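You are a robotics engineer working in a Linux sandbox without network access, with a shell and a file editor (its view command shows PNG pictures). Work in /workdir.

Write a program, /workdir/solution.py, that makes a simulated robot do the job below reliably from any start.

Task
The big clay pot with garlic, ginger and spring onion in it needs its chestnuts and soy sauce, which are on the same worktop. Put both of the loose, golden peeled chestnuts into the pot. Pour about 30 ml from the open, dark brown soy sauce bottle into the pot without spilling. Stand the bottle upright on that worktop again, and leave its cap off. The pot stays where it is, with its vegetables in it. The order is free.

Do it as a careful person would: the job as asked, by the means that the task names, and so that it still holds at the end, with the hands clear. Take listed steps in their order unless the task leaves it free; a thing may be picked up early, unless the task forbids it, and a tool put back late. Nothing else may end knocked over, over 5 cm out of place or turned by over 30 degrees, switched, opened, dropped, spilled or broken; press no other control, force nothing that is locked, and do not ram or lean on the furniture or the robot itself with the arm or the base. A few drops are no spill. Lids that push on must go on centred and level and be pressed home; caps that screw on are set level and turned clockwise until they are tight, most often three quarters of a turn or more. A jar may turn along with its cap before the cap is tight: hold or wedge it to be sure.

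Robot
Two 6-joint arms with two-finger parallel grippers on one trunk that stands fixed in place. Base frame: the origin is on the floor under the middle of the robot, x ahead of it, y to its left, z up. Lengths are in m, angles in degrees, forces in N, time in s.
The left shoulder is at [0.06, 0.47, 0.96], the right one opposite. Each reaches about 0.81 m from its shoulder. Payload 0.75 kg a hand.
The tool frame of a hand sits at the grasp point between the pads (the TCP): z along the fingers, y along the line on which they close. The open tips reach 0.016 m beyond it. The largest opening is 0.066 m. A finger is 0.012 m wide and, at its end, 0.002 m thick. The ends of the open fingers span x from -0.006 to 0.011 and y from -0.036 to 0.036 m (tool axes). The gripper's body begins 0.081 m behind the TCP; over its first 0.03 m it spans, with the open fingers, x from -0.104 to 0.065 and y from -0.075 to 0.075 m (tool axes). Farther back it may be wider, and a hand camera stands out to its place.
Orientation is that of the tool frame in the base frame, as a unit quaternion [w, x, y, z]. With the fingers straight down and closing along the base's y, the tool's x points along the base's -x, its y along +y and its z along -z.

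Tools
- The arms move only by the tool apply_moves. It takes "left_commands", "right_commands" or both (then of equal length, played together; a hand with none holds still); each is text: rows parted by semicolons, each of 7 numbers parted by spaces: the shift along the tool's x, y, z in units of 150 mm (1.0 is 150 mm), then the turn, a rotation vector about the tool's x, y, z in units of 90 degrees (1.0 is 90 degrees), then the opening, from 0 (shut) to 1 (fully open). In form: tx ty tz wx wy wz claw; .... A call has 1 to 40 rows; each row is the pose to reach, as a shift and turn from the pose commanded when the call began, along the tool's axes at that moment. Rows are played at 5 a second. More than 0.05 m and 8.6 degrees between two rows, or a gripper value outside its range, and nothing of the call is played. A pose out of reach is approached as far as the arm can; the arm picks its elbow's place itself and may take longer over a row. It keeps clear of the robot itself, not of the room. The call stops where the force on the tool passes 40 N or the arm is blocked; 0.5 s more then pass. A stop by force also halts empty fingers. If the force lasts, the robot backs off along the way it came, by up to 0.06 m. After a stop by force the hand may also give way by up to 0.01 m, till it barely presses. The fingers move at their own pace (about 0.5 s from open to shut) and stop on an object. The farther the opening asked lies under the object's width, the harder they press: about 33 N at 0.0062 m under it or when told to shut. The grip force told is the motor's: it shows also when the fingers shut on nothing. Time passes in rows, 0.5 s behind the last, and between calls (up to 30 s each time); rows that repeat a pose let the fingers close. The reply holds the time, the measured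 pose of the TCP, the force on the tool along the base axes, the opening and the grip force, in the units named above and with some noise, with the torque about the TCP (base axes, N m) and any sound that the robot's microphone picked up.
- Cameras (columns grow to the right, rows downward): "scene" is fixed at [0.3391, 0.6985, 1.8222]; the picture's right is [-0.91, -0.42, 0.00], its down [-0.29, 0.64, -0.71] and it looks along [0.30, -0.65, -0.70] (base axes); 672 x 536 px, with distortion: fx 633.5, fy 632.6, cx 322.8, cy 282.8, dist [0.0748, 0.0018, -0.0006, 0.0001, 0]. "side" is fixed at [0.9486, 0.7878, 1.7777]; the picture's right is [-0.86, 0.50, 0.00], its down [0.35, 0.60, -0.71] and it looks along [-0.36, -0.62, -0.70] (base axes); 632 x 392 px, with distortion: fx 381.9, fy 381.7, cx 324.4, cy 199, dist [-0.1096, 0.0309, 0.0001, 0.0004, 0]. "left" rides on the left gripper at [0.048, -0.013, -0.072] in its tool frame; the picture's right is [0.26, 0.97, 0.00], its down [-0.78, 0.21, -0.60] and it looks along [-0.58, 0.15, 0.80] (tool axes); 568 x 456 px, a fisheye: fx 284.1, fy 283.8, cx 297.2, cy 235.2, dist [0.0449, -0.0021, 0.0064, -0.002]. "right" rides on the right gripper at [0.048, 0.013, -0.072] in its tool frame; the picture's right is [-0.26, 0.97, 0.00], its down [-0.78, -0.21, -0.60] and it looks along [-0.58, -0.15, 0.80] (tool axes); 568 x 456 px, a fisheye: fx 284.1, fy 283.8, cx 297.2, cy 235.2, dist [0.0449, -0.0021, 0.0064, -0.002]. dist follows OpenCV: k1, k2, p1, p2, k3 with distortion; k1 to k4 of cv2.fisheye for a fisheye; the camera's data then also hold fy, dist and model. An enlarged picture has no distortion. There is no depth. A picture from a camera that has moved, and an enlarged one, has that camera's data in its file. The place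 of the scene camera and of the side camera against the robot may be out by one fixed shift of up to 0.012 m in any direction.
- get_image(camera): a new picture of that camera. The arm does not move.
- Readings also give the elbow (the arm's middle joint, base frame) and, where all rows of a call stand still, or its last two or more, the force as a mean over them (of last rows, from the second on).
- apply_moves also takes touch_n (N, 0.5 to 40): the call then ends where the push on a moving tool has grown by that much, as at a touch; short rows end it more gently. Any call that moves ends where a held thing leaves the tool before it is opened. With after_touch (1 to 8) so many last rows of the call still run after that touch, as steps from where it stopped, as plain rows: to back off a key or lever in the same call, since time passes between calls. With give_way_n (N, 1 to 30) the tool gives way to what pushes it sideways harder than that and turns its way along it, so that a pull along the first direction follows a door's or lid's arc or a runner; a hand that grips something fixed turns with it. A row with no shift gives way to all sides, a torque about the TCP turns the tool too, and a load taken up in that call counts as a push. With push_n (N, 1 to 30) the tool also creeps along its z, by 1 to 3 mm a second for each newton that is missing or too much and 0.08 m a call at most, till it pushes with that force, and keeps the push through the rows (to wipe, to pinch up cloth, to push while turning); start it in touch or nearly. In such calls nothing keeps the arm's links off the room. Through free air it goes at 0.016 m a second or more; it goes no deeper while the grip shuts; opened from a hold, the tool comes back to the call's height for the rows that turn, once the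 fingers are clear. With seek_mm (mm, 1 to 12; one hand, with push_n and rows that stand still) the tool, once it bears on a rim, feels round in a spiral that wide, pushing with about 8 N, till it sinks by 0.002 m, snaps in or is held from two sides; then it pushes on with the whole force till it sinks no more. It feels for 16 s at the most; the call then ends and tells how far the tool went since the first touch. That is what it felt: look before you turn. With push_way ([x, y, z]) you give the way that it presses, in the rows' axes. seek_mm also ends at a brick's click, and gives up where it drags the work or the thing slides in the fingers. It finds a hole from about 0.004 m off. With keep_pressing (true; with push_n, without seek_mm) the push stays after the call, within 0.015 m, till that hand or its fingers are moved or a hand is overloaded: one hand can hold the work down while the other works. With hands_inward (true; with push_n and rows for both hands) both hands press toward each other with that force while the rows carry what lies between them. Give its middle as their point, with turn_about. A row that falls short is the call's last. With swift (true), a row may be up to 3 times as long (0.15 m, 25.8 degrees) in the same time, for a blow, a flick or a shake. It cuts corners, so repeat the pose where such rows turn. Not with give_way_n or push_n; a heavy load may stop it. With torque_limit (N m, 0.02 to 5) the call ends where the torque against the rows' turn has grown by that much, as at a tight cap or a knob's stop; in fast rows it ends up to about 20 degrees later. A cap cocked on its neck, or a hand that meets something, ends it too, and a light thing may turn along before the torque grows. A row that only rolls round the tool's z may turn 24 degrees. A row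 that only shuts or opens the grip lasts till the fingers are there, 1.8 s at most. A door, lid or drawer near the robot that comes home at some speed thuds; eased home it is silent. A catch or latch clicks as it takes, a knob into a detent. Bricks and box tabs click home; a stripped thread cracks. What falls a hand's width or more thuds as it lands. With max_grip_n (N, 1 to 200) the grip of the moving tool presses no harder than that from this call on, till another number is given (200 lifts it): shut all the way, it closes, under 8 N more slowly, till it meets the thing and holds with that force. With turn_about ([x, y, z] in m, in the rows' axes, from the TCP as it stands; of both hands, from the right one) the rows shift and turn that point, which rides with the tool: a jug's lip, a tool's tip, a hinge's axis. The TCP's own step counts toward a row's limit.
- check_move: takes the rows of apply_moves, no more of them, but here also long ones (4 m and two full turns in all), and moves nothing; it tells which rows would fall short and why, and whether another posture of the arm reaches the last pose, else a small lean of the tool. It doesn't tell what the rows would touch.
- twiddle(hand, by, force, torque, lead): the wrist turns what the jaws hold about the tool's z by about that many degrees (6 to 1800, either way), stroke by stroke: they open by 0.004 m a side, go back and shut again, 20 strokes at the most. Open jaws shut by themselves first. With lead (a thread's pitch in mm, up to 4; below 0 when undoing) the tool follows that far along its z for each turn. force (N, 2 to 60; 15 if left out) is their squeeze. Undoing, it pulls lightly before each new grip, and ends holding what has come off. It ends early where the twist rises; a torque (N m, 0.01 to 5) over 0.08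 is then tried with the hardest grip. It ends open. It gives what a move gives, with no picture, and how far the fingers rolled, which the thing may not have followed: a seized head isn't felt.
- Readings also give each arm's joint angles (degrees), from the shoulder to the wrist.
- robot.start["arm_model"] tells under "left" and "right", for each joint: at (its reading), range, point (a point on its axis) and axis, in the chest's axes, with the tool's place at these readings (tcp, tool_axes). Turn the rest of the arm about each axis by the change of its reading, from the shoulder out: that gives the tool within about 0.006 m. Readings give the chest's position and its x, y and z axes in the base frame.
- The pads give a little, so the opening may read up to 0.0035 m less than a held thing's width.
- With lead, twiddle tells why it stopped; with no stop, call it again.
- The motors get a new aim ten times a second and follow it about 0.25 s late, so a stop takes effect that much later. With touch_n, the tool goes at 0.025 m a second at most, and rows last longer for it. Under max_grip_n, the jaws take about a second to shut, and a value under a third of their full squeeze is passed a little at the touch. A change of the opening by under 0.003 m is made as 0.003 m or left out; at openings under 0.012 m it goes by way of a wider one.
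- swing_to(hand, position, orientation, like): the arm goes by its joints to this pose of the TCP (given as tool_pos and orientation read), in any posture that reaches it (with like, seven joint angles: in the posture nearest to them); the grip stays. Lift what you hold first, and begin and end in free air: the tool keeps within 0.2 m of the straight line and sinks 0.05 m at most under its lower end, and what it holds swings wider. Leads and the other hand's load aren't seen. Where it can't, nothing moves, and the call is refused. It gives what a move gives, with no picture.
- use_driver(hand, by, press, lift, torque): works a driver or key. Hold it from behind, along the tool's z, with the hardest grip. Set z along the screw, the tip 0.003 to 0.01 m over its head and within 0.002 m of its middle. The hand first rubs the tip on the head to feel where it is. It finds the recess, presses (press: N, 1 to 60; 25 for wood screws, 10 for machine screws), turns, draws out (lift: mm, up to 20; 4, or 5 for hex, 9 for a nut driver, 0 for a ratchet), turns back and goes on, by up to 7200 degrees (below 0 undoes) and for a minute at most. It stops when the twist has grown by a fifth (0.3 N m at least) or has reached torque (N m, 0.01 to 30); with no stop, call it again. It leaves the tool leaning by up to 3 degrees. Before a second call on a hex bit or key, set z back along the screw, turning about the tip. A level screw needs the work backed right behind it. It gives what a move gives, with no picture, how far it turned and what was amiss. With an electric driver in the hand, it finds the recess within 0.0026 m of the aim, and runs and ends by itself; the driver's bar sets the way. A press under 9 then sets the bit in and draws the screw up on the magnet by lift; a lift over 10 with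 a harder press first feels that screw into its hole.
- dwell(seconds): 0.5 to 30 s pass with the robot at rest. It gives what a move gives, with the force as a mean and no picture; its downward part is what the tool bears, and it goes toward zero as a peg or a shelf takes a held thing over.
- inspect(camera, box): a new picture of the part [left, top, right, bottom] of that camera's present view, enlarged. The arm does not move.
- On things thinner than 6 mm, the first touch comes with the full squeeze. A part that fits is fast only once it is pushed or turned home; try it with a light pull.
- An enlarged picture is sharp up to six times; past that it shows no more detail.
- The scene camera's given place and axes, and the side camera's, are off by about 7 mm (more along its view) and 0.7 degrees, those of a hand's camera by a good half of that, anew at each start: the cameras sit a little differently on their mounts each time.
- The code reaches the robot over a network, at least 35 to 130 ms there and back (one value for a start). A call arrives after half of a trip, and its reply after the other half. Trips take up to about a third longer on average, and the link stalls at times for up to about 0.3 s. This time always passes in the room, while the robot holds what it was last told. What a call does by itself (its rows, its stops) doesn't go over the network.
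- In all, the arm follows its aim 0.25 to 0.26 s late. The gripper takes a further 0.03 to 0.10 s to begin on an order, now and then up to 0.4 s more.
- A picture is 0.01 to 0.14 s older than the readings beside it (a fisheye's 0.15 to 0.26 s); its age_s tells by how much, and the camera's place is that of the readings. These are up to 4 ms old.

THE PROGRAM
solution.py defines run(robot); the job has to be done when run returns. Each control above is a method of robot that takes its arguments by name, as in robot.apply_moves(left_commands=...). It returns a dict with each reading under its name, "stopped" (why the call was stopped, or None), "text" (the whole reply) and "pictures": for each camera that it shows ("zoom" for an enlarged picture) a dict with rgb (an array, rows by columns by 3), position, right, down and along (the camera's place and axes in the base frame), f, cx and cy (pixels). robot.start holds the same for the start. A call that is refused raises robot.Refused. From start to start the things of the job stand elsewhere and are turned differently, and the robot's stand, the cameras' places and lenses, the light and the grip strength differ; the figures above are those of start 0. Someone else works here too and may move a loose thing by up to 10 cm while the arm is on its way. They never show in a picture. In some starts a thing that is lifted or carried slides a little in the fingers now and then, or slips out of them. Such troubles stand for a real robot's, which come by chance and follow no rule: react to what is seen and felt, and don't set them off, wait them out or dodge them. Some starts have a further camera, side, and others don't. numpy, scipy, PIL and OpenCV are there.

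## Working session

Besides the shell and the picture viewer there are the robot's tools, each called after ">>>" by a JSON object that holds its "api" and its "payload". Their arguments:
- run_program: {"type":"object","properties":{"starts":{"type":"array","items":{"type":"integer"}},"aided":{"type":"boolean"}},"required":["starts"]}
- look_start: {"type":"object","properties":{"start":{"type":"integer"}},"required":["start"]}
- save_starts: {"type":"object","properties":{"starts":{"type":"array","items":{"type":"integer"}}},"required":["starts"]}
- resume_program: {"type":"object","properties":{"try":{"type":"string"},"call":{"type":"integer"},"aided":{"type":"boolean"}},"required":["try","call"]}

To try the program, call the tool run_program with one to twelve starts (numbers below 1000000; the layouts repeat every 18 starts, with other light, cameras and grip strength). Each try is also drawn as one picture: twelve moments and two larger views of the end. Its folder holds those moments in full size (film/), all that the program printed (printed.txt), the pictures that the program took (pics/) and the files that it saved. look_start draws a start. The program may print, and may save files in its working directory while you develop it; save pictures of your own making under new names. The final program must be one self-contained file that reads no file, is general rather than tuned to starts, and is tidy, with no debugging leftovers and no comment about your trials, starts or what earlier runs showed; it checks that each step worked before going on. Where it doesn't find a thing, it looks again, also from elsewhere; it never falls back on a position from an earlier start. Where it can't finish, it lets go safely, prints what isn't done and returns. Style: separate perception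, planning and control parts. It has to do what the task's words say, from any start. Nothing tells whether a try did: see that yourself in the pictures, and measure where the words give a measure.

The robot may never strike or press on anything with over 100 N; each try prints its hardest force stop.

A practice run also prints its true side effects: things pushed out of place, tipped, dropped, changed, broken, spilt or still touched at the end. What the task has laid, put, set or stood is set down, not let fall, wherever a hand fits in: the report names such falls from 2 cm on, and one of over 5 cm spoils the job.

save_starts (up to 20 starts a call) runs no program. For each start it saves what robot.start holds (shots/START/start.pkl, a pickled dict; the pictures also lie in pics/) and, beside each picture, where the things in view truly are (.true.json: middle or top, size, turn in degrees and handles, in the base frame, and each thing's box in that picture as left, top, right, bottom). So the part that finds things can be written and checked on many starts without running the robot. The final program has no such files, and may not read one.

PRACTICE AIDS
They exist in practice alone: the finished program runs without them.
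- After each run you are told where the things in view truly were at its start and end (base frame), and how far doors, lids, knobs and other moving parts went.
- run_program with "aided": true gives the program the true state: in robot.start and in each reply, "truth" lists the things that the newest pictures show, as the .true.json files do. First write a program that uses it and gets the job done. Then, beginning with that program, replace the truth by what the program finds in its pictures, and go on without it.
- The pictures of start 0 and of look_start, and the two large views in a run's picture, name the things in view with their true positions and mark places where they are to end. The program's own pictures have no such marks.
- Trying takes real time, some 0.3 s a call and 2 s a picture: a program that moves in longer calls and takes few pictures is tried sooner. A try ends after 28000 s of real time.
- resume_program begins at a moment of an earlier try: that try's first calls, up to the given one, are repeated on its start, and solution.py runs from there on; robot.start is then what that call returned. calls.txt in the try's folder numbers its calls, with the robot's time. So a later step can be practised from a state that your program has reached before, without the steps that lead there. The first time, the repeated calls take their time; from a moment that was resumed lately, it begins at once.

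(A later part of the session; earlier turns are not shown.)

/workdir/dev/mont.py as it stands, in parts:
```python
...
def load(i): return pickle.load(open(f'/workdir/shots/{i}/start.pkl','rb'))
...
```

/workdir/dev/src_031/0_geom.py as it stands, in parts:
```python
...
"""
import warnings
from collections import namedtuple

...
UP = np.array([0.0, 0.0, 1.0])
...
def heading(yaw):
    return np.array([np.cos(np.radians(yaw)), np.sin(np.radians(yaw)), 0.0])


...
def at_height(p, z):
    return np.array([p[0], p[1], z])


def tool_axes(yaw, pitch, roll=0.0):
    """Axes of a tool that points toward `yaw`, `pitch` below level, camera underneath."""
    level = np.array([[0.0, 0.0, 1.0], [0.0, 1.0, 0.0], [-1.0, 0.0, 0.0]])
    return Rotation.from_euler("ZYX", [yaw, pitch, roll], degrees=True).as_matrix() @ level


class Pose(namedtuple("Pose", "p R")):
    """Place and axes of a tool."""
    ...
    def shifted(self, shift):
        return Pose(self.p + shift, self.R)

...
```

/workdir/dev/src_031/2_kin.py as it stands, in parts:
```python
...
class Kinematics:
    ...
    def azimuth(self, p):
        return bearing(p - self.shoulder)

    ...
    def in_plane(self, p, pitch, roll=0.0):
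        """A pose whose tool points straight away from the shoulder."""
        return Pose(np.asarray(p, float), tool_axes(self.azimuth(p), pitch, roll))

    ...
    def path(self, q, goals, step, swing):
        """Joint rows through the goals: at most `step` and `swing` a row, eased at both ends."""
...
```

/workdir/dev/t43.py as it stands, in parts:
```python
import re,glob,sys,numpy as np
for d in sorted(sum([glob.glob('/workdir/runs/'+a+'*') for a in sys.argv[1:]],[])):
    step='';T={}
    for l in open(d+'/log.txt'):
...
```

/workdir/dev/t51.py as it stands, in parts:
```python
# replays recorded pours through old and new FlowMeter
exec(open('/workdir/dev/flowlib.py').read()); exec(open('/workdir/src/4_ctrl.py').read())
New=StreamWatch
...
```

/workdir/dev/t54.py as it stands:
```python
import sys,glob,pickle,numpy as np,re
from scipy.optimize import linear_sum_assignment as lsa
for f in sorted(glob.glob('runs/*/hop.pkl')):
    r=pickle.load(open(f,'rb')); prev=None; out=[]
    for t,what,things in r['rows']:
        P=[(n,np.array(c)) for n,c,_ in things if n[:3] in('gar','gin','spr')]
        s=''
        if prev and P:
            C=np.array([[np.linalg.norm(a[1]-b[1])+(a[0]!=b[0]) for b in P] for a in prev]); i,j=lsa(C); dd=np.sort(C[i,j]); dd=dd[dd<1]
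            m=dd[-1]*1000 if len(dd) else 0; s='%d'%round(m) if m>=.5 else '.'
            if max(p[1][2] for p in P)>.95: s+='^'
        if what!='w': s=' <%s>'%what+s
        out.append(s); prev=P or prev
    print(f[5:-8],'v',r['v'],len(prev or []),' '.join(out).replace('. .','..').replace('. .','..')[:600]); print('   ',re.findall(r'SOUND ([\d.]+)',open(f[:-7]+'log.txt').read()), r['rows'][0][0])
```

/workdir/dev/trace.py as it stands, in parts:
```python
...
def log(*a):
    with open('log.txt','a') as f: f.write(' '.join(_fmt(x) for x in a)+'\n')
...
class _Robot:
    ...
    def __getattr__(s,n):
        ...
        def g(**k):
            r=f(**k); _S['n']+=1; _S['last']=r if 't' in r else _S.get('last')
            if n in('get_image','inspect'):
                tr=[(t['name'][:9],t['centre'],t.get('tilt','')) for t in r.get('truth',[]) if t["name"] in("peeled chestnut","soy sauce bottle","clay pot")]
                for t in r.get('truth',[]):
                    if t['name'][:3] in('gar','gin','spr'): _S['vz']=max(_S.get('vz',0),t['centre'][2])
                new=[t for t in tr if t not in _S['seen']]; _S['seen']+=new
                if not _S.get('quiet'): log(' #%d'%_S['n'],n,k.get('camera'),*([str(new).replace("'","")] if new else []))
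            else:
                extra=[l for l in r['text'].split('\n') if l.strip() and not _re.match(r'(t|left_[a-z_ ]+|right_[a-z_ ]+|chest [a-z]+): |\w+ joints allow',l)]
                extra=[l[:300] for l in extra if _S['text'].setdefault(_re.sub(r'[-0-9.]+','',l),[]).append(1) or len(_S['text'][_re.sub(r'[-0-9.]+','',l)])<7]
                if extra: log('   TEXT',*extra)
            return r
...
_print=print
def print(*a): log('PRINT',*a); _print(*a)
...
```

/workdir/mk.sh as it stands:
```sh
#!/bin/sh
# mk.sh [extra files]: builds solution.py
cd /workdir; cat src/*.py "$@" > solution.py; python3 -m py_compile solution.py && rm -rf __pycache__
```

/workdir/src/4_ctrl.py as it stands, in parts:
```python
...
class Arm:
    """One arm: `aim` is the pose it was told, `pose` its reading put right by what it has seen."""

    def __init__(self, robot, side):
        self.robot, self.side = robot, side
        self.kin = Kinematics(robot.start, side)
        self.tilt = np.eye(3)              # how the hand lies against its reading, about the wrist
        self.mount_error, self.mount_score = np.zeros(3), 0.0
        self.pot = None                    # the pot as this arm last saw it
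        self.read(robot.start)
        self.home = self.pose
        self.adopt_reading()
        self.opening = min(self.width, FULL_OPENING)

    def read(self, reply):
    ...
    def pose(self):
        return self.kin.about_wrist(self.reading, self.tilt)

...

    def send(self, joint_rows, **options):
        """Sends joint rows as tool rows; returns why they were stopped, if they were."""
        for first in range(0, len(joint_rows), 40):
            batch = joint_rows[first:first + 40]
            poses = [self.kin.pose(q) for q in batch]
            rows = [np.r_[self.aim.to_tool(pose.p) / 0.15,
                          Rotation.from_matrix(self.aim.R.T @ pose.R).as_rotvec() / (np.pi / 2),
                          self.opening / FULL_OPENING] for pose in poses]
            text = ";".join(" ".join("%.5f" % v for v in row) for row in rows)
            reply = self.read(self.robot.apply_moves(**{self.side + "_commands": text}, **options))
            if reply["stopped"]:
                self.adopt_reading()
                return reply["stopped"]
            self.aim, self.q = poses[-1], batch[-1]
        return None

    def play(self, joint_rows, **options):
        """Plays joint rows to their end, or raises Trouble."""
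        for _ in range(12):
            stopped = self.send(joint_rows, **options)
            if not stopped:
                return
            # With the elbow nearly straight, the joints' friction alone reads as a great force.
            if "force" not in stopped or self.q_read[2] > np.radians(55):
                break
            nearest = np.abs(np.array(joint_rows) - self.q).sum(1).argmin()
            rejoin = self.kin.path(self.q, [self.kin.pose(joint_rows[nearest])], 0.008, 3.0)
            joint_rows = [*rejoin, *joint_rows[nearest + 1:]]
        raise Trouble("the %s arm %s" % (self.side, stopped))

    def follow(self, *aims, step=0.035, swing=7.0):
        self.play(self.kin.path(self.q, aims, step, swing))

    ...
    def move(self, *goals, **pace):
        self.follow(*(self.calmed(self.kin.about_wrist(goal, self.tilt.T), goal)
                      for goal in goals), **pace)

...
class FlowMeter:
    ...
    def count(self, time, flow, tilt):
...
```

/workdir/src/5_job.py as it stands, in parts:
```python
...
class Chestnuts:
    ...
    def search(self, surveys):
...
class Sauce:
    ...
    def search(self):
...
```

View /workdir/runs/032_start4048/film.png

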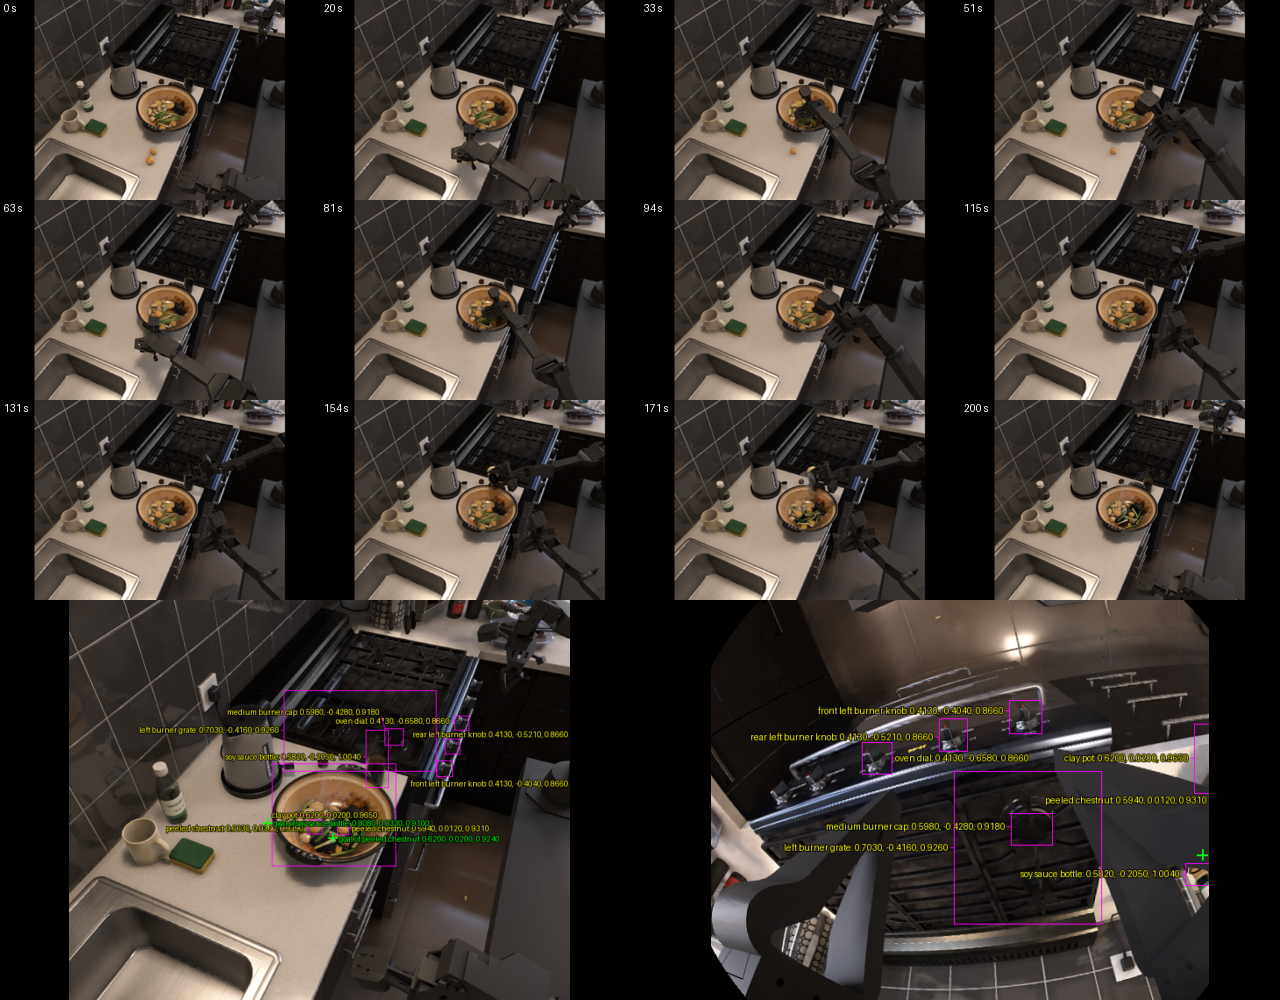

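```bash
cd /workdir && grep -c "out of reach" runs/0{19,2[5-9],3[0-9]}_*/log.txt | grep -v ":0"; grep -h -A1 "out of reach" runs/0{2[5-9],3[0-9]}_*/log.txt | cut -c1-230 | head -60; grep -h "TEXT" runs/0{2[5-9],3[0-9]}_*/log.txt | sed -E 's/[-0-9.]+/N/g' | cut -c1-200 | sort | uniq -c | sort -rn | head -20
```

```text
runs/032_start4048/log.txt:3
   TEXT right hand out of reach, approached as far as the arm can: row 8 (row 8: the arm can't take that pose from this posture; short by 0.017 m and 2.0 degrees)
 #337 t180.8 r n10 Pose([ 0.6002 -0.1903  1.0661] y28 p20) err [10.  7. 40.] [-0.4  5.3 -0. ] F [1. 3. 4.] w 0.049 g33 q [27 15 94 -9  1  5] T5.29 
--
   TEXT right hand out of reach, approached as far as the arm can: row 6 (row 6: the arm is stretched; short by 0.014 m and 2.0 degrees)
 #343 t188.9 r n8 Pose([ 0.5471 -0.2211  1.1868] y27 p61) err [26. 13.  5.] [0.3 0.4 0.2] F [-8. -4. -4.] w 0.066 g0 q [ 27  34  18  -3 101  -2] 
--
   TEXT right hand out of reach, approached as far as the arm can: row 4 (row 4: the arm is stretched; short by 0.006 m and 1.0 degrees)
 #346 t191.0 r n4 Pose([ 0.5604 -0.2118  1.1509] y26 p65) err [24. 11. 15.] [ 0.6 -1.3 -0. ] F [-8. -5. -4.] w 0.066 g0 q [ 28  39  15  -3 104  -2] 
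     27    TEXT stops so far: N, the hardest at N N
     14    TEXT stops so far: N, the hardest at N N stopped in row N (left hand): the force on the tool passed its limit at N N (the readings are from after the stop); the commanded pose is now the measured o
     10    TEXT heard: thud
      7    TEXT stops so far: N, the hardest at N N stopped in row N (right hand): the force on the tool passed its limit at N N (the readings are from after the stop); the commanded pose is now the measured 
      3    TEXT stopped in row N (right hand): the held thing left the tool; the commanded pose is now the measured one
      2    TEXT right hand out of reach, approached as far as the arm can: row N (row N: the arm is stretched; short by N m and N degrees)
      2    TEXT heard: thud, thud
      1    TEXT stopped in row N (left hand): the force on the tool passed its limit at N N (the readings are from after the stop); the commanded pose is now the measured one
      1    TEXT right hand out of reach, approached as far as the arm can: row N (row N: the arm can't take that pose from this posture; short by N m and N degrees)
      1    TEXT heard: thud, thud, thud
```

```bash
cd /workdir && python3 - <<'EOF'
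import pickle,glob,collections
for f in sorted(glob.glob('runs/031*/hop5.pkl'))[:12]:
    r=pickle.load(open(f,'rb')); print(f,r['cam'],[len(x['things']) for x in r['rows']])
print(r['rows'][0]['things'])
for f in sorted(glob.glob('runs/02[2-4]*/hop.pkl'))[:16]:
    r=pickle.load(open(f,'rb')); print(f,[len(x[2]) for x in r['rows']][::10])
EOF
for r in 029 031 032; do for d in runs/${r}_*; do echo -n "$(grep -E '== (pour|stand|gauge|park)' $d/log.txt | grep -o 'wall [0-9]*' | awk '{printf "%s ",$2}')| "; done; echo; done
```

```text
runs/031_start4000/hop5.pkl scene [9, 9, 9, 9, 9, 9, 9, 9, 9, 9, 9, 9, 9, 9, 9, 9, 9, 9, 9, 9, 9, 9, 9, 9, 9, 0]
runs/031_start4001/hop5.pkl scene [10, 10, 10, 10, 10, 10, 10, 10, 10, 10, 10, 10, 10, 10, 10, 10, 10, 10, 10, 10, 10, 10, 10, 10, 10, 10, 10, 10, 10, 10, 10, 10, 10, 10, 0]
runs/031_start4002/hop5.pkl scene [9, 9, 9, 9, 9, 9, 9, 9, 9, 9, 9, 9, 9, 10, 10, 9, 9, 9, 9, 0]
runs/031_start4003/hop5.pkl scene [11, 11, 11, 11, 11, 11, 11, 11, 11, 11, 11, 11, 11, 11, 11, 11, 11, 11, 11, 11, 11, 0]
runs/031_start4005/hop5.pkl scene [11, 11, 11, 11, 11, 11, 11, 11, 11, 11, 11, 11, 11, 11, 11, 11, 11, 11, 11, 11, 11, 11, 11, 11, 11, 0]
runs/031_start4006/hop5.pkl scene [10, 10, 10, 10, 10, 10, 10, 10, 10, 10, 10, 10, 10, 10, 10, 10, 10, 10, 10, 10, 10, 10, 10, 10, 10, 10, 10, 10, 10, 10, 10, 10, 10, 10, 10, 10, 0]
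runs/031_start4007/hop5.pkl scene [11, 11, 11, 11, 11, 11, 11, 11, 11, 11, 11, 11, 11, 11, 11, 11, 11, 11, 11, 0]
runs/031_start4008/hop5.pkl scene [11, 11, 11, 11, 11, 11, 11, 11, 11, 11, 11, 11, 11, 10, 11, 10, 10, 10, 10, 10, 10, 10, 10, 0]
runs/031_start4018/hop5.pkl scene [9, 9, 9, 9, 9, 9, 9, 9, 9, 9, 9, 9, 9, 9, 9, 9, 9, 9, 9, 9, 9, 9, 9, 9, 9, 0]
runs/031_start4019/hop5.pkl scene [10, 10, 10, 10, 10, 10, 10, 10, 10, 10, 10, 10, 10, 10, 10, 10, 10, 10, 10, 10, 10, 10, 10, 10, 10, 10, 10, 10, 10, 10, 10, 0]
runs/031_start4020/hop5.pkl scene [9, 9, 9, 9, 9, 9, 9, 10, 10, 10, 11, 11, 11, 11, 10, 10, 10, 10, 10, 0]
runs/031_start4021/hop5.pkl scene [11, 11, 11, 11, 11, 11, 11, 11, 11, 11, 11, 11, 11, 11, 11, 11, 11, 11, 11, 11, 0]
[('garlic clove', [0.666, -0.054, 0.933]), ('ginger slice', [0.629, -0.051, 0.925]), ('ginger slice', [0.692, -0.035, 0.934]), ('ginger slice', [0.687, -0.037, 0.929]), ('garlic clove', [0.662, -0.029, 0.93]), ('garlic clove', [0.705, -0.003, 0.937]), ('spring onion piece', [0.654, -0.003, 0.925]), ('garlic clove', [0.674, -0.003, 0.93]), ('spring onion piece', [0.606, 0.005, 0.925]), ('spring onion piece', [0.693, 0.022, 0.934]), ('ginger slice', [0.688, 0.016, 0.924])]
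runs/022_start114/hop.pkl [12, 12, 12, 12, 12, 12, 12, 13, 13, 12, 12]
runs/022_start117/hop.pkl [13, 13, 13, 13, 13, 13, 13, 13, 13, 13]
runs/022_start123/hop.pkl [13, 13, 13, 13, 13, 13, 13, 13, 13, 13]
runs/022_start126/hop.pkl [12, 12, 12, 12, 13, 13, 13, 13, 13, 13]
runs/022_start127/hop.pkl [13, 13, 13, 13, 13, 13, 13, 13, 13, 13]
runs/022_start128/hop.pkl [13, 13, 13, 13, 13, 13, 13, 13, 13]
runs/022_start133/hop.pkl [13, 13, 13, 13, 13, 13, 13, 13, 13, 13, 13]
runs/022_start151/hop.pkl [13, 13, 13, 13, 13, 13, 13, 13, 13, 13]
runs/023_start117/hop.pkl [13, 13, 13, 13, 13, 13, 13, 13, 13, 13, 13, 13, 13, 13, 13, 13, 13, 13, 13, 13, 13, 13, 13, 13, 13, 13, 13, 13, 13, 13, 13, 13, 13, 13, 13, 13, 13, 13, 13, 13, 13]
runs/023_start123/hop.pkl [13, 13, 13, 13, 13, 13, 13, 13, 13, 13, 13, 13, 13, 13, 13, 13, 13, 13, 13, 13, 13, 13, 13, 13, 13, 13, 13, 13, 13, 13, 13, 13, 13, 13, 13, 13, 13, 13, 13, 13, 13]
runs/023_start126/hop.pkl [12, 12, 12, 12, 12, 12, 12, 12, 12, 12, 12, 12, 12, 12, 12, 12, 12, 12, 12, 12, 12, 12, 12, 12, 13, 13, 13, 13, 13, 13, 13, 13, 13, 13, 13, 13, 13, 13, 13, 13, 13, 13, 13]
runs/023_start133/hop.pkl [13, 13, 13, 13, 13, 13, 13, 13, 13, 13, 13, 13, 13, 13, 13, 13, 13, 13, 13, 13, 13, 13, 13, 13, 13, 13, 13, 13, 13, 13, 13, 13, 13, 13, 13, 13, 13, 13, 13, 13, 13, 13, 13]
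runs/024_start117/hop.pkl [13, 13, 13]
runs/024_start123/hop.pkl [13, 13, 13]
runs/024_start126/hop.pkl [12, 13, 13]
runs/024_start133/hop.pkl [13, 13, 13]
110 175 1794 2135 2216 | 119 177 1321 1486 1523 | 112 171 1480 1853 1913 | 117 176 1287 1652 1705 | 128 191 1798 2146 2213 | 110 171 1700 1952 2016 | 
321 420 2339 2620 2711 | 315 405 2555 2669 | 296 402 2204 2547 | 155 407 1897 2209 | 321 416 2381 2738 | 305 411 2429 2544 | 303 405 1423 1718 | 156 403 2237 2371 | 347 435 2378 2499 2535 | 305 411 1986 2208 | 150 401 2275 2673 | 431 503 1829 2307 | 
159 238 1495 1757 1792 | 162 242 1460 1747 1872 2464 2629 2682 | 160 252 1554 1853 1907 | 151 241 1323 1664 1711 | 151 229 1387 1856 1947 | 148 242 1414 1843 2059 2503 2652 2714 | 167 244 1211 1683 1798 | 255 346 1287 1570 1603 | 297 380 411 493 1446 1683 1708 | 250 342 1213 1762 1902 | 167 251 1817 2025 2082 | 154 255 1456 1779 1826 | 
```

```bash
cd /workdir && python3 - <<'EOF'
import json,glob
f=sorted(glob.glob('runs/031_start4003/pics/*.true.json'))
print(len(f))
f=f[-30] if f else sorted(glob.glob('shots/*/pics/*scene.true.json'))[0]
print(f); t=json.load(open(f)); t=t if isinstance(t,list) else t.get('things',t)
for x in t: print(str(x)[:260])
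EOF
python3 dev/t54.py | grep -A1 -E "^02[23]" | cut -c1-520 | head -30
```

```text
0
shots/0/pics/000_scene.true.json
{'name': 'peeled chestnut', 'centre': [0.569, 0.232, 0.921], 'size': [0.035, 0.038, 0.024], 'yaw': 56.0, 'tilt': 10, 'foot_top_z': [0.906, 0.937], 'box': [306, 453, 330, 476]}
{'name': 'clay pot', 'centre': [0.62, -0.08, 0.965], 'size': [0.31, 0.35, 0.109], 'yaw': 180.0, 'tilt': 0, 'foot_top_z': [0.91, 1.019], 'handles': [[0.623, -0.243, 1.006], [0.635, 0.082, 1.006]], 'box': [279, 228, 450, 366]}
{'name': 'peeled chestnut', 'centre': [0.637, 0.15, 0.921], 'size': [0.03, 0.031, 0.024], 'yaw': 43.0, 'tilt': 11, 'foot_top_z': [0.905, 0.936], 'box': [293, 401, 310, 419]}
{'name': 'soy sauce bottle', 'centre': [0.661, -0.32, 1.004], 'size': [0.054, 0.054, 0.188], 'yaw': -67.0, 'tilt': 0, 'foot_top_z': [0.91, 1.098], 'box': [375, 169, 402, 233]}
{'name': 'sink unit worktop', 'top': [0.808, -0.067, 0.91], 'size': [0.612, 0.596], 'yaw': -90.0}
{'name': 'front left burner knob', 'centre': [0.413, -0.504, 0.866], 'handles': [[0.401, -0.504, 0.866]], 'moves': 'turns', 'axis': [-1.0, 0.0, 0.0], 'pivot': [0.426, -0.504, 0.866], 'now': 0.0, 'shut_open': [0.0, 270.0], 'box': [506, 229, 526, 251]}
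{'name': 'rear left burner knob', 'centre': [0.413, -0.621, 0.866], 'handles': [[0.401, -0.621, 0.866]], 'moves': 'turns', 'axis': [-1.0, 0.0, 0.0], 'pivot': [0.426, -0.621, 0.866], 'now': 0.0, 'shut_open': [0.0, 270.0], 'box': [517, 201, 537, 222]}
{'name': 'medium burner cap', 'centre': [0.598, -0.528, 0.918], 'size': [0.076, 0.076, 0.007], 'yaw': -180.0, 'tilt': 0, 'foot_top_z': [0.914, 0.921], 'box': [426, 187, 459, 208]}
{'name': 'oven dial', 'centre': [0.413, -0.758, 0.866], 'handles': [[0.401, -0.758, 0.866]], 'moves': 'turns', 'axis': [-1.0, 0.0, 0.0], 'pivot': [0.426, -0.758, 0.866], 'now': 0.0, 'shut_open': [0.0, 270.0], 'box': [529, 172, 548, 191]}
022_start114 v 0 10  <tip 0.02> ..  <tip 0.66>.....  <tip 0.95>.....  <tip 1.00>..  <tip 1.18>.....  <tip 1.51>.....  <tip 2.03>...........  <tip 2.01>..  <tip 2.74>. 1 .........  <tip 2.76>..  <tip 3.05>...... 2 ....  <tip 3.43>1 3 1 2 107^ 107 5 10 11 5 4  <tip 3.81>.. 2 1 2 . 1 . 1 1 .  <tip 3.81>..  <tip 4.27>2 1 9 64 1 . 1 1 1 ..  <back>3 5 5 1 .......
    [] 67.2
022_start117 v 0 11  <tip 0.11> ..  <tip 0.32>.....  <tip 0.74>.....  <tip 0.90>.....  <tip 1.69>... 2 .  <tip 1.61>. 5  <tip 2.40>4 1 ... 1 .....  <tip 2.33>..  <tip 2.33>..  <tip 3.04>2 46^ 34 39 9 10 5 3 1 ..  <tip 3.17>3 1 130^ .^ 1^ 1^ 2^ 2^ 2^ 2^ 1^  <tip 3.34>.^ .^ 1^ .^ .^ .^ .^ .^ .^ 1^ 1^  <tip 4.15>.^ .^ 1^ .^ .^ .^ .^ 1^ .^ .^ .^  <back>.^ .^ .^ .^ .^ .^ .^ .^ .^ .^ .^
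    ['110.6'] 53.8
022_start123 v 0 11  <tip 0.41> ..  <tip 0.49>..  <tip 1.22>.....  <tip 1.36>.....  <tip 1.44>..  <tip 2.12>...... 1 ....  <tip 2.18>..  <tip 2.20>..  <tip 2.98>6 3 3 1 8 9 4 30 . 10 .  <tip 3.11>1 1 14 2 6 7 .....  <tip 3.68>1 1 ...... 1 ..  <tip 3.61>..  <tip 3.89>1 1 . 82 82 1 1 25 ...  <tip 4.29>1 .. 1 1 1 1 1 .. 1  <back>...........
    [] 63.0
022_start126 v 0 11  <tip 0.30> ..  <tip 0.27>..  <tip 0.91>.....  <tip 0.91>..  <tip 1.07>.....  <tip 1.26>. 1 ...  <tip 1.53>.....  <tip 2.43>.. 86 . 4 4 6 5 6 7 8  <tip 2.34>. 2  <tip 2.84>1 1 6 1 .......  <tip 3.28>2 1 . 1 10 7 1 9 26 1 1^  <tip 3.20>1 .  <tip 3.77>2 2 1 ... 1 1 ...  <tip 3.72>..  <tip 4.06>. 2 .. 2 2 3 .. 1 .  <back>2 2 .. 1 1 1 ....
    ['134.1'] 72.4
022_start127 v 0 11  <tip 0.29> ..  <tip 0.72>.....  <tip 0.85>.... 1  <tip 1.62>2 . 1 ..  <tip 1.67>1 1  <tip 1.79>4 13 1 ..  <tip 2.08>3 4 4 13 2 3 3 4 1 1 1  <tip 2.52>1 1 1 5 2 48^ 41 4 4 8 4  <tip 2.59>6 2  <tip 3.19>.. 1 3 18 13 .... 1  <tip 3.11>..  <tip 3.81>.. 1 ........  <tip 3.80>..  <tip 3.79>..  <tip 4.51>....... 1 ...  <back>1 ..........
    [] 113.2
022_start128 v 0 11  <tip 0.30> ..  <tip 0.95>.....  <tip 0.99>..  <tip 1.61>.....  <tip 1.56>..  <tip 2.08>. 1 2 .. 43 .... 1  <tip 2.21>1 2 9 48 2 2 1 ....  <tip 2.77>1 1 1 4 4 4 20 8 1 ..  <tip 2.77>..  <tip 3.30>15 1 6 2 2 2 .....  <tip 3.23>..  <tip 3.92>5 3 19 5 2 .. 6 25 24 3  <back>40^ 70 63 7 9 47 3 ....
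    [] 53.2
022_start133 v 0 11  <tip 0.19> ..  <tip 0.09>..  <tip 0.76>.....  <tip 0.97>.....  <tip 1.16>.....  <tip 1.84>.....  <tip 2.25>....... 45 . 1 .  <tip 2.27>..  <tip 2.48>. 45 1 ........  <tip 3.12>45 ........ 45 .  <tip 3.24>...........  <tip 3.78>5 . 1 . 1 .... 1 9  <tip 3.72>29^ 30  <tip 4.22>4 9 8 3 9 1 .....  <back>1 . 48 8 10 50 . 1 ...
    ['151.5', '170.2'] 67.3
022_start151 v 0 11  <tip 0.42> ..  <tip 0.57>.....  <tip 1.05>.....  <tip 1.57>.....  <tip 1.77>.....  <tip 1.83>..  <tip 2.35>...........  <tip 2.35>..  <tip 2.89>........ 1 ..  <tip 2.91>..  <tip 3.49>45 ..........  <tip 3.84>45 1 . 56 .......  <tip 3.97>...........  <back>1 8 12 12 12 2 1 1 ...
    [] 56.3
023_start117 v 0 11  <tip 0.31>  <tip 0.83>..........................  <tip 1.43>..........................  <tip 1.55>..........................  <tip 2.31>........ 3 .......... 2 3 3 . 1 1 1  <tip 2.72>1 1 ...... 2 . 1 . 2 2 ............  <tip 3.50>............................ 1 1 . 1 1 1 1 1 1 ..............  <back>1 1 1 1 2 1 1 1 5 6 4 2 3 1 1 ..... 1 . 1 .. 1 .........................................................................................................................................................
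    [] 70.3
023_start123 v 0 11  <tip 0.24>  <tip 0.86>..........................  <tip 1.58>..........................  <tip 1.76>..........................  <tip 2.41>.............. 26^ 41^ 29 6 3 5 2 1 ....  <tip 2.40>1 ......... 1 .......... 1 .. 1 .  <tip 3.35>1 ..... 1 .. 1 ...... 1 1 .. 1 .. 66^ 122^ 51 6 1 1 ......... 1 1 1 58^ 46 5 10 3 1 2 1 2 2  <back>10 4 13 14 5 1 23 13 22 2 3 5 1 1 1 1 . 1 . 2 12 10 5 1 .............. 1 1 .......... 1 ......................................... 1 .. 1 ...... 1 .....................
    [] 68.8
023_start126 v 0 11  <tip -0.05>  <tip 0.52>..........................  <tip 1.07>..........................  <tip 1.32>..........................  <tip 1.97>..........................  <tip 2.26>..........................  <tip 2.88>.... 1 .....................  <tip 3.21>......................... 1 3 2 2 1 1 1 1 1 1 ........ 1 1 1 1 1 2 1 1  <back>1 .. 1 1 1 1 1 ............. 1 ... 3 3 13^ 22^ 22^ 34 6 2 2 4 5 1 1 1 2 2 1 3 3 7 6 2 4 1 1 1 5 . 2 2 5 . 1 1 1 1 1 1 1 1 1 1 1 1 1 2 2 2 1 2 1 3 2 2 2 2 1 1 . 1 1 1 1 
    [] 68.2
023_start133 v 0 11  <tip 0.37>  <tip 0.87>..........................  <tip 1.39>..........................  <tip 1.47>..........................  <tip 2.05>..........................  <tip 2.33>....................... 1 1 1  <tip 2.99>..........................  <tip 3.75>........................................... 1 .......  <back>1 2 1 1 2 2 2 1 1 1 1 . 1 . 1 1 6 6 79^ 30^ 12^ 45^ 65 4 3 1 1 44 44 2 1 3 2 2 4 1 1 9 8 8 24^ 50^ 28^ 46^ 24 1 2 2 2 12 8 5 1 1 11 6 4 8 7 104^ 10^ 30 19 5 5 11 9 10 3 11 6 5 88 2 1 86
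    [] 66.2
```

```bash
cd /workdir && python3 - <<'EOF'
def sub(f,a,b):
    s=open(f).read(); assert s.count(a)==1,(f,a,s.count(a)); open(f,'w').write(s.replace(a,b))
sub('src/0_geom.py','import warnings\n','import re\nimport warnings\n')
sub('src/4_ctrl.py','''                return reply["stopped"]
            self.aim, self.q = poses[-1], batch[-1]
        return None
''','''                return reply["stopped"]
            short = re.search(r"row (\\d+):.*?short by ([\\d.]+) m", reply["text"])
            if short:
                self.adopt_short_row(*[self.q, *batch][int(short[1]) - 1:][:2], float(short[2]))
                return self.FELL_SHORT
            self.aim, self.q = poses[-1], batch[-1]
        return None
''')
sub('src/4_ctrl.py','''    def send(self, joint_rows''','''    def adopt_short_row(self, before, row, missing):
        """A row that falls short ends its call and leaves the command part of the way there."""
        length = np.linalg.norm(self.kin.pose(row).p - self.kin.pose(before).p)
        self.q = row + (before - row) * missing / max(length, missing, 1e-6)
        self.aim = self.kin.pose(self.q)

    def send(self, joint_rows''')
sub('src/4_ctrl.py','''            if "force" not in stopped or self.q_read[2] > np.radians(55):
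                break
            nearest = np.abs(np.array(joint_rows) - self.q).sum(1).argmin()
            rejoin = self.kin.path(self.q, [self.kin.pose(joint_rows[nearest])], 0.008, 3.0)
            joint_rows = [*rejoin, *joint_rows[nearest + 1:]]
''','''            friction = "force" in stopped and self.q_read[2] < np.radians(55)
            if not friction and stopped != self.FELL_SHORT:
                break
            nearest = np.abs(np.array(joint_rows) - self.q).sum(1).argmin()
            onward = min(nearest + (0 if friction else 2), len(joint_rows) - 1)
            rejoin = self.kin.path(self.q, [self.kin.pose(joint_rows[onward])], 0.008, 3.0)
            joint_rows = [*rejoin, *joint_rows[onward + 1:]]
''')
sub('src/4_ctrl.py','''put right by what it has seen."""

''','''put right by what it has seen."""

    FELL_SHORT = "fell short of a pose"

''')
EOF
cat > dev/sing.py <<'EOF'


# ---- experiment: crossing the straight wrist ----
def run(robot):
    R=_Robot(robot); arm=Arm(R,'right'); rng=np.random.default_rng(int(abs(robot.start['right_contact_force'][2])*1000)+7)
    send=Arm.send; shorts=[]
    def send2(self,rows,**k):
        q0=self.q.copy(); r=send(self,rows,**k)
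        if r==Arm.FELL_SHORT:
            shorts.append(1); log('SHORT',_re.search(r'out of reach.*',self.reply['text'])[0]); log(np.degrees(np.array([q0,*rows])).round(1).tolist())
        return r
    Arm.send=send2
    k=arm.kin; base=k.shoulder+heading(5)*.58
    arm.move(k.in_plane(at_height(base,1.2),30))
    for i in range(110):
        p=k.shoulder+heading(5+rng.normal(0,1))*rng.uniform(.54,.66)
        up=Pose(at_height(p,1.19),tool_axes(k.azimuth(p)+rng.normal(0,.7),30,rng.normal(0,1)))
        dn=Pose(at_height(p,1.04),tool_axes(k.azimuth(p)+rng.normal(0,1.0),rng.uniform(8,18),rng.normal(0,1)))
        try:
            arm.follow(up); s=rng.choice([.008,.015,.025]); log('== down',s); arm.follow(dn,step=s)
        except Trouble as t: log('TROUBLE',t)
    _print('shorts',len(shorts))
EOF
./mk.sh dev/trace.py dev/sing.py
```

```text
(no output)
```

>>> {"api": "run_program", "payload": {"starts": [1,4], "aided": true}}

```text
start 1: the program ran to its end; ended at 641 s after 221 calls; force stops 0; side effects: none; picture: runs/033_start1/film.png
truly, at the start (base frame, m): peeled chestnut middle [0.634, 0.285, 0.921], turned 86.0 degrees; clay pot middle [0.629, 0.032, 0.965], turned 170.0 degrees; peeled chestnut middle [0.571, 0.323, 0.921], turned -150.0 degrees; soy sauce bottle middle [0.533, -0.24, 1.004], turned 81.0 degrees; sink unit worktop top [0.808, 0.033, 0.91], turned -90.0 degrees; rear left burner knob middle [0.413, -0.521, 0.866], turned to 0.0 degrees (shut 0.0, open 270.0); front left burner knob middle [0.413, -0.404, 0.866], turned to 0.0 degrees (shut 0.0, open 270.0); oven dial middle [0.413, -0.658, 0.866], turned to 0.0 degrees (shut 0.0, open 270.0); medium burner cap middle [0.598, -0.428, 0.918], turned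 -180.0 degrees
truly, at the end (base frame, m): peeled chestnut middle [0.634, 0.285, 0.921], turned 86.0 degrees; clay pot middle [0.629, 0.032, 0.965], turned 170.0 degrees; peeled chestnut middle [0.571, 0.323, 0.921], turned -150.0 degrees; soy sauce bottle middle [0.533, -0.24, 1.004], turned 81.0 degrees; sink unit worktop top [0.808, 0.033, 0.91], turned -90.0 degrees; left burner grate middle [0.703, -0.416, 0.926], turned 180.0 degrees; medium burner cap middle [0.598, -0.428, 0.918], turned -180.0 degrees; small burner cap middle [0.796, -0.428, 0.918], turned -180.0 degrees; lid middle [0.75, -0.22, 0.918], turned -180.0 degrees; middle bar grate middle [0.703, -0.658, 0.926], turned -180.0 degrees; front left burner knob middle [0.413, -0.404, 0.866], turned to 0.0 degrees (shut 0.0, open 270.0); rear left burner knob middle [0.413, -0.521, 0.866], turned to 0.0 degrees (shut 0.0, open 270.0); kettle switch middle [0.823, -0.137, 0.948], turned to 0.0 degrees (shut 0.0, open 14.0); oven dial middle [0.413, -0.658, 0.866], turned to 0.0 degrees (shut 0.0, open 270.0); garlic clove middle [0.662, -0.048, 0.932], turned 137.0 degrees; ginger slice middle [0.626, -0.039, 0.925], turned 168.0 degrees
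truly, parts that move: rear left burner knob turns from 0 (shut) to 270 (open) degrees: 0 at the start, 0 to 0 on the way, 0 at the end; front left burner knob turns from 0 (shut) to 270 (open) degrees: 0 at the start, 0 to 0 on the way, 0 at the end; oven dial turns from 0 (shut) to 270 (open) degrees: 0 at the start, 0 to 0 on the way, 0 at the end; kettle switch turns from 0 (shut) to 14 (open) degrees: 0 at the start, 0 to 0 on the way, 0 at the end; kettle lid turns from 0 (shut) to 82 (open) degrees: -0 at the start, -0 to -0 on the way, -0 at the end
shorts 0

start 4: the program ran to its end; ended at 665 s after 221 calls; force stops 0; side effects: none; picture: runs/033_start4/film.png
truly, at the start (base frame, m): peeled chestnut middle [0.575, 0.329, 0.921], turned 51.0 degrees; clay pot middle [0.62, 0.02, 0.965], turned 180.0 degrees; peeled chestnut middle [0.658, 0.301, 0.921], turned -107.0 degrees; soy sauce bottle middle [0.559, -0.244, 1.004], turned -115.0 degrees; sink unit worktop top [0.808, 0.033, 0.91], turned -90.0 degrees; rear left burner knob middle [0.413, -0.521, 0.866], turned to 0.0 degrees (shut 0.0, open 270.0); front left burner knob middle [0.413, -0.404, 0.866], turned to 0.0 degrees (shut 0.0, open 270.0); oven dial middle [0.413, -0.658, 0.866], turned to 0.0 degrees (shut 0.0, open 270.0); medium burner cap middle [0.598, -0.428, 0.918], turned -180.0 degrees
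truly, at the end (base frame, m): peeled chestnut middle [0.575, 0.329, 0.921], turned 51.0 degrees; clay pot middle [0.62, 0.02, 0.965], turned 180.0 degrees; peeled chestnut middle [0.658, 0.301, 0.921], turned -107.0 degrees; soy sauce bottle middle [0.559, -0.244, 1.004], turned -115.0 degrees; sink unit worktop top [0.808, 0.033, 0.91], turned -90.0 degrees; left burner grate middle [0.703, -0.416, 0.926], turned 180.0 degrees; small burner cap middle [0.796, -0.428, 0.918], turned -180.0 degrees; medium burner cap middle [0.598, -0.428, 0.918], turned -180.0 degrees; middle bar grate middle [0.703, -0.658, 0.926], turned -180.0 degrees; lid middle [0.75, -0.22, 0.918], turned -180.0 degrees; front left burner knob middle [0.413, -0.404, 0.866], turned to 0.0 degrees (shut 0.0, open 270.0); rear left burner knob middle [0.413, -0.521, 0.866], turned to 0.0 degrees (shut 0.0, open 270.0); kettle switch middle [0.823, -0.137, 0.948], turned to 0.0 degrees (shut 0.0, open 14.0); oven dial middle [0.413, -0.658, 0.866], turned to 0.0 degrees (shut 0.0, open 270.0); garlic clove middle [0.666, -0.054, 0.932], turned 146.0 degrees; kettle middle [0.92, -0.113, 1.024], turned -90.0 degrees
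truly, parts that move: rear left burner knob turns from 0 (shut) to 270 (open) degrees: 0 at the start, 0 to 0 on the way, 0 at the end; front left burner knob turns from 0 (shut) to 270 (open) degrees: 0 at the start, 0 to 0 on the way, 0 at the end; oven dial turns from 0 (shut) to 270 (open) degrees: 0 at the start, 0 to 0 on the way, 0 at the end; kettle switch turns from 0 (shut) to 14 (open) degrees: 0 at the start, 0 to 0 on the way, 0 at the end; kettle lid turns from 0 (shut) to 82 (open) degrees: -0 at the start, -0 to -0 on the way, -0 at the end; rear right burner knob turns from 0 (shut) to 270 (open) degrees: 0 at the start, 0 to 0 on the way, 0 at the end
shorts 0
```

```bash
cd /workdir && cat > dev/sing2.py <<'EOF'


# ---- experiment: a row that falls short ----
def run(robot):
    R=_Robot(robot); arm=Arm(R,'right'); k=arm.kin
    for i,(step,pitch) in enumerate(((.035,30),(.015,50),(.025,10))):
        a=k.in_plane(at_height(k.shoulder+heading(5)*.55,1.2),pitch)
        arm.move(a.shifted(UP*.08)); arm.move(a); log('== before')
        # wrist bent past its range
        q=arm.q.copy(); far=q+np.radians([0,0,0,0,0,0]); far[4]=np.radians(150 if i else -150)
        rows=np.linspace(q,far,int(abs(np.degrees(far[4]-q[4]))/(7,4,6)[i]))[1:]
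        if i==0:
            arm.move(a.shifted(UP*.1)); q=arm.q.copy(); far=q.copy(); far[4]=np.radians(-150); rows=np.linspace(q,far,30)[1:]
        log('send ->',arm.send(rows),np.degrees(arm.q).round(1))
        arm.move(a.shifted(UP*.08)); arm.move(a); log('== after')
EOF
./mk.sh dev/trace.py dev/sing2.py
```

```text
(no output)
```

>>> {"api": "run_program", "payload": {"starts": [4], "aided": true}}

```text
start 4: the program ran to its end; ended at 45 s after 16 calls; force stops 0; side effects: none; picture: runs/034_start4/film.png
truly, at the start (base frame, m): peeled chestnut middle [0.575, 0.329, 0.921], turned 51.0 degrees; clay pot middle [0.62, 0.02, 0.965], turned 180.0 degrees; peeled chestnut middle [0.658, 0.301, 0.921], turned -107.0 degrees; soy sauce bottle middle [0.559, -0.244, 1.004], turned -115.0 degrees; sink unit worktop top [0.808, 0.033, 0.91], turned -90.0 degrees; rear left burner knob middle [0.413, -0.521, 0.866], turned to 0.0 degrees (shut 0.0, open 270.0); front left burner knob middle [0.413, -0.404, 0.866], turned to 0.0 degrees (shut 0.0, open 270.0); oven dial middle [0.413, -0.658, 0.866], turned to 0.0 degrees (shut 0.0, open 270.0); medium burner cap middle [0.598, -0.428, 0.918], turned -180.0 degrees
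truly, at the end (base frame, m): peeled chestnut middle [0.575, 0.329, 0.921], turned 51.0 degrees; clay pot middle [0.62, 0.02, 0.965], turned 180.0 degrees; peeled chestnut middle [0.658, 0.301, 0.921], turned -107.0 degrees; soy sauce bottle middle [0.559, -0.244, 1.004], turned -115.0 degrees; sink unit worktop top [0.808, 0.033, 0.91], turned -90.0 degrees; left burner grate middle [0.703, -0.416, 0.926], turned 180.0 degrees; medium burner cap middle [0.598, -0.428, 0.918], turned -180.0 degrees; small burner cap middle [0.796, -0.428, 0.918], turned -180.0 degrees; middle bar grate middle [0.703, -0.658, 0.926], turned -180.0 degrees; lid middle [0.75, -0.22, 0.918], turned -180.0 degrees; front left burner knob middle [0.413, -0.404, 0.866], turned to 0.0 degrees (shut 0.0, open 270.0); rear left burner knob middle [0.413, -0.521, 0.866], turned to 0.0 degrees (shut 0.0, open 270.0); kettle switch middle [0.823, -0.137, 0.948], turned to 0.0 degrees (shut 0.0, open 14.0); oven dial middle [0.413, -0.658, 0.866], turned to 0.0 degrees (shut 0.0, open 270.0)
truly, parts that move: rear left burner knob turns from 0 (shut) to 270 (open) degrees: 0 at the start, 0 to 0 on the way, 0 at the end; front left burner knob turns from 0 (shut) to 270 (open) degrees: 0 at the start, 0 to 0 on the way, 0 at the end; oven dial turns from 0 (shut) to 270 (open) degrees: 0 at the start, 0 to 0 on the way, 0 at the end; kettle switch turns from 0 (shut) to 14 (open) degrees: 0 at the start, 0 to 0 on the way, 0 at the end; rear right burner knob turns from 0 (shut) to 270 (open) degrees: 0 at the start, 0 to 0 on the way, 0 at the end
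```

```bash
cd /workdir && cut -c1-220 runs/034_start4/log.txt
```

```text
 #1 t3.2 r n13 Pose([ 0.6054 -0.424   1.2786] y5 p31) err [-2. -2. -1.] [0.2 1.  0. ] F [-16.  -2. -13.] w 0.0659 g0 q [ 5 10 54  0 58  0] 
 #2 t4.8 r n5 Pose([ 0.6146 -0.4222  1.1846] y5 p32) err [  7.  -0. -15.] [-0.1  2.  -0. ] F [18.  2.  9.] w 0.0659 g0 q [ 5  6 77  0 39  0] 
== before
 #3 t6.6 r n6 Pose([ 0.6076 -0.4212  1.2989] y5 p30) err [-0.  1. -1.] [-0.2  0.3 -0.3] F [-18.  -1. -18.] w 0.0659 g0 q [ 5 13 45  0 63  0] 
   TEXT right hand out of reach, approached as far as the arm can: row 23 (row 23: joint 5 at its end (1 is at the shoulder); short by 0.004 m and 1.0 degrees)
 #4 t11.8 r n29 Pose([ 0.2943 -0.4493  1.5355] y-175 p-44) err [ 5.  1. -0.] [-0.1  0.7  0. ] F [-3.  1. -4.] w 0.0659 g0 q [   5   13   45    0 -104    0] 
send -> fell short of a pose [   5.    12.4   45.4   -0.  -104.9    0. ]
 #5 t17.6 r n26 Pose([ 0.6182 -0.4194  1.2691] y5 p31) err [ 10.   3. -11.] [-0.2  1.1 -0.2] F [19.  3. 12.] w 0.0659 g0 q [ 5 12 52  0 57  0] 
 #6 t19.1 r n5 Pose([ 0.617  -0.4208  1.1867] y5 p32) err [  9.   1. -13.] [-0.1  1.6  0. ] F [18.  3.  9.] w 0.0659 g0 q [ 5  6 76  0 39  0] 
== after
 #7 t21.3 r n8 Pose([ 0.5913 -0.4229  1.2551] y5 p50) err [ 3.  1. -3.] [-0.1  0.4 -0.3] F [-6.  0. -4.] w 0.0659 g0 q [ 5 30 14  0 97  0] 
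 #8 t22.9 r n5 Pose([ 0.6164 -0.4214  1.188 ] y5 p51) err [  9.   1. -12.] [-0.2  1.3 -0. ] F [24.  3. 14.] w 0.0659 g0 q [ 5 20 45  0 76  0] 
== before
   TEXT right hand out of reach, approached as far as the arm can: row 12 (row 12: joint 5 at its end (1 is at the shoulder); short by 0.006 m and 2.0 degrees)
 #9 t25.8 r n17 Pose([ 0.4515 -0.4349  1.1462] y-175 p79) err [ 11.   2. -11.] [-0.  -0.  -0.1] F [20.  2.  8.] w 0.0659 g0 q [  5  20  47   0 125   0] 
send -> fell short of a pose [  5.   17.9  47.2  -0.  126.2  -0. ]
 #10 t28.4 r n10 Pose([ 0.5901 -0.4218  1.2536] y5 p51) err [ 2.  2. -4.] [-0.   0.6  0. ] F [-10.   0.  -9.] w 0.0659 g0 q [ 5 27 19  0 94  0] 
 #11 t30.0 r n5 Pose([ 0.6175 -0.4207  1.1877] y5 p51) err [ 10.   1. -12.] [-0.1  0.9  0.2] F [25.  3. 14.] w 0.0659 g0 q [ 5 20 46  0 75  0] 
== after
 #12 t32.4 r n8 Pose([ 0.6175 -0.4211  1.2661] y5 p11) err [ 10.   1. -14.] [ 0.1  1.1 -0.2] F [17.  3.  9.] w 0.0659 g0 q [ 5  2 80  0 20  0] 
 #13 t33.9 r n5 Pose([ 0.6172 -0.4221  1.1876] y5 p11) err [  9.  -0. -12.] [ 0.   1.2 -0.1] F [17.  0.  4.] w 0.0659 g0 q [ 5  1 95  2  5 -2] 
== before
   TEXT right hand out of reach, approached as far as the arm can: row 20 (row 20: joint 5 at its end (1 is at the shoulder); short by 0.015 m and 5.0 degrees)
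 #14 t38.5 r n23 Pose([ 0.2859 -0.4499  1.0774] y-175 p49) err [ 7.  1. -8.] [ 0.1 -0.4  0. ] F [11.  1. -0.] w 0.0659 g0 q [  5   0  96   0 125   0] 
send -> fell short of a pose [  5.   -1.1  96.1  -0.  126.8   0. ]
 #15 t43.1 r n20 Pose([ 0.6099 -0.4213  1.2706] y5 p11) err [ 2.  1. -9.] [-0.  1. -0.] F [-6. -0. -7.] w 0.0659 g0 q [ 5  0 81  0 20  0] 
 #16 t44.6 r n5 Pose([ 0.6133 -0.4225  1.1935] y5 p10) err [ 5. -0. -6.] [0.  0.5 0.1] F [11.  2.  5.] w 0.0659 g0 q [ 5  0 96 -1  5  1] 
== after
```

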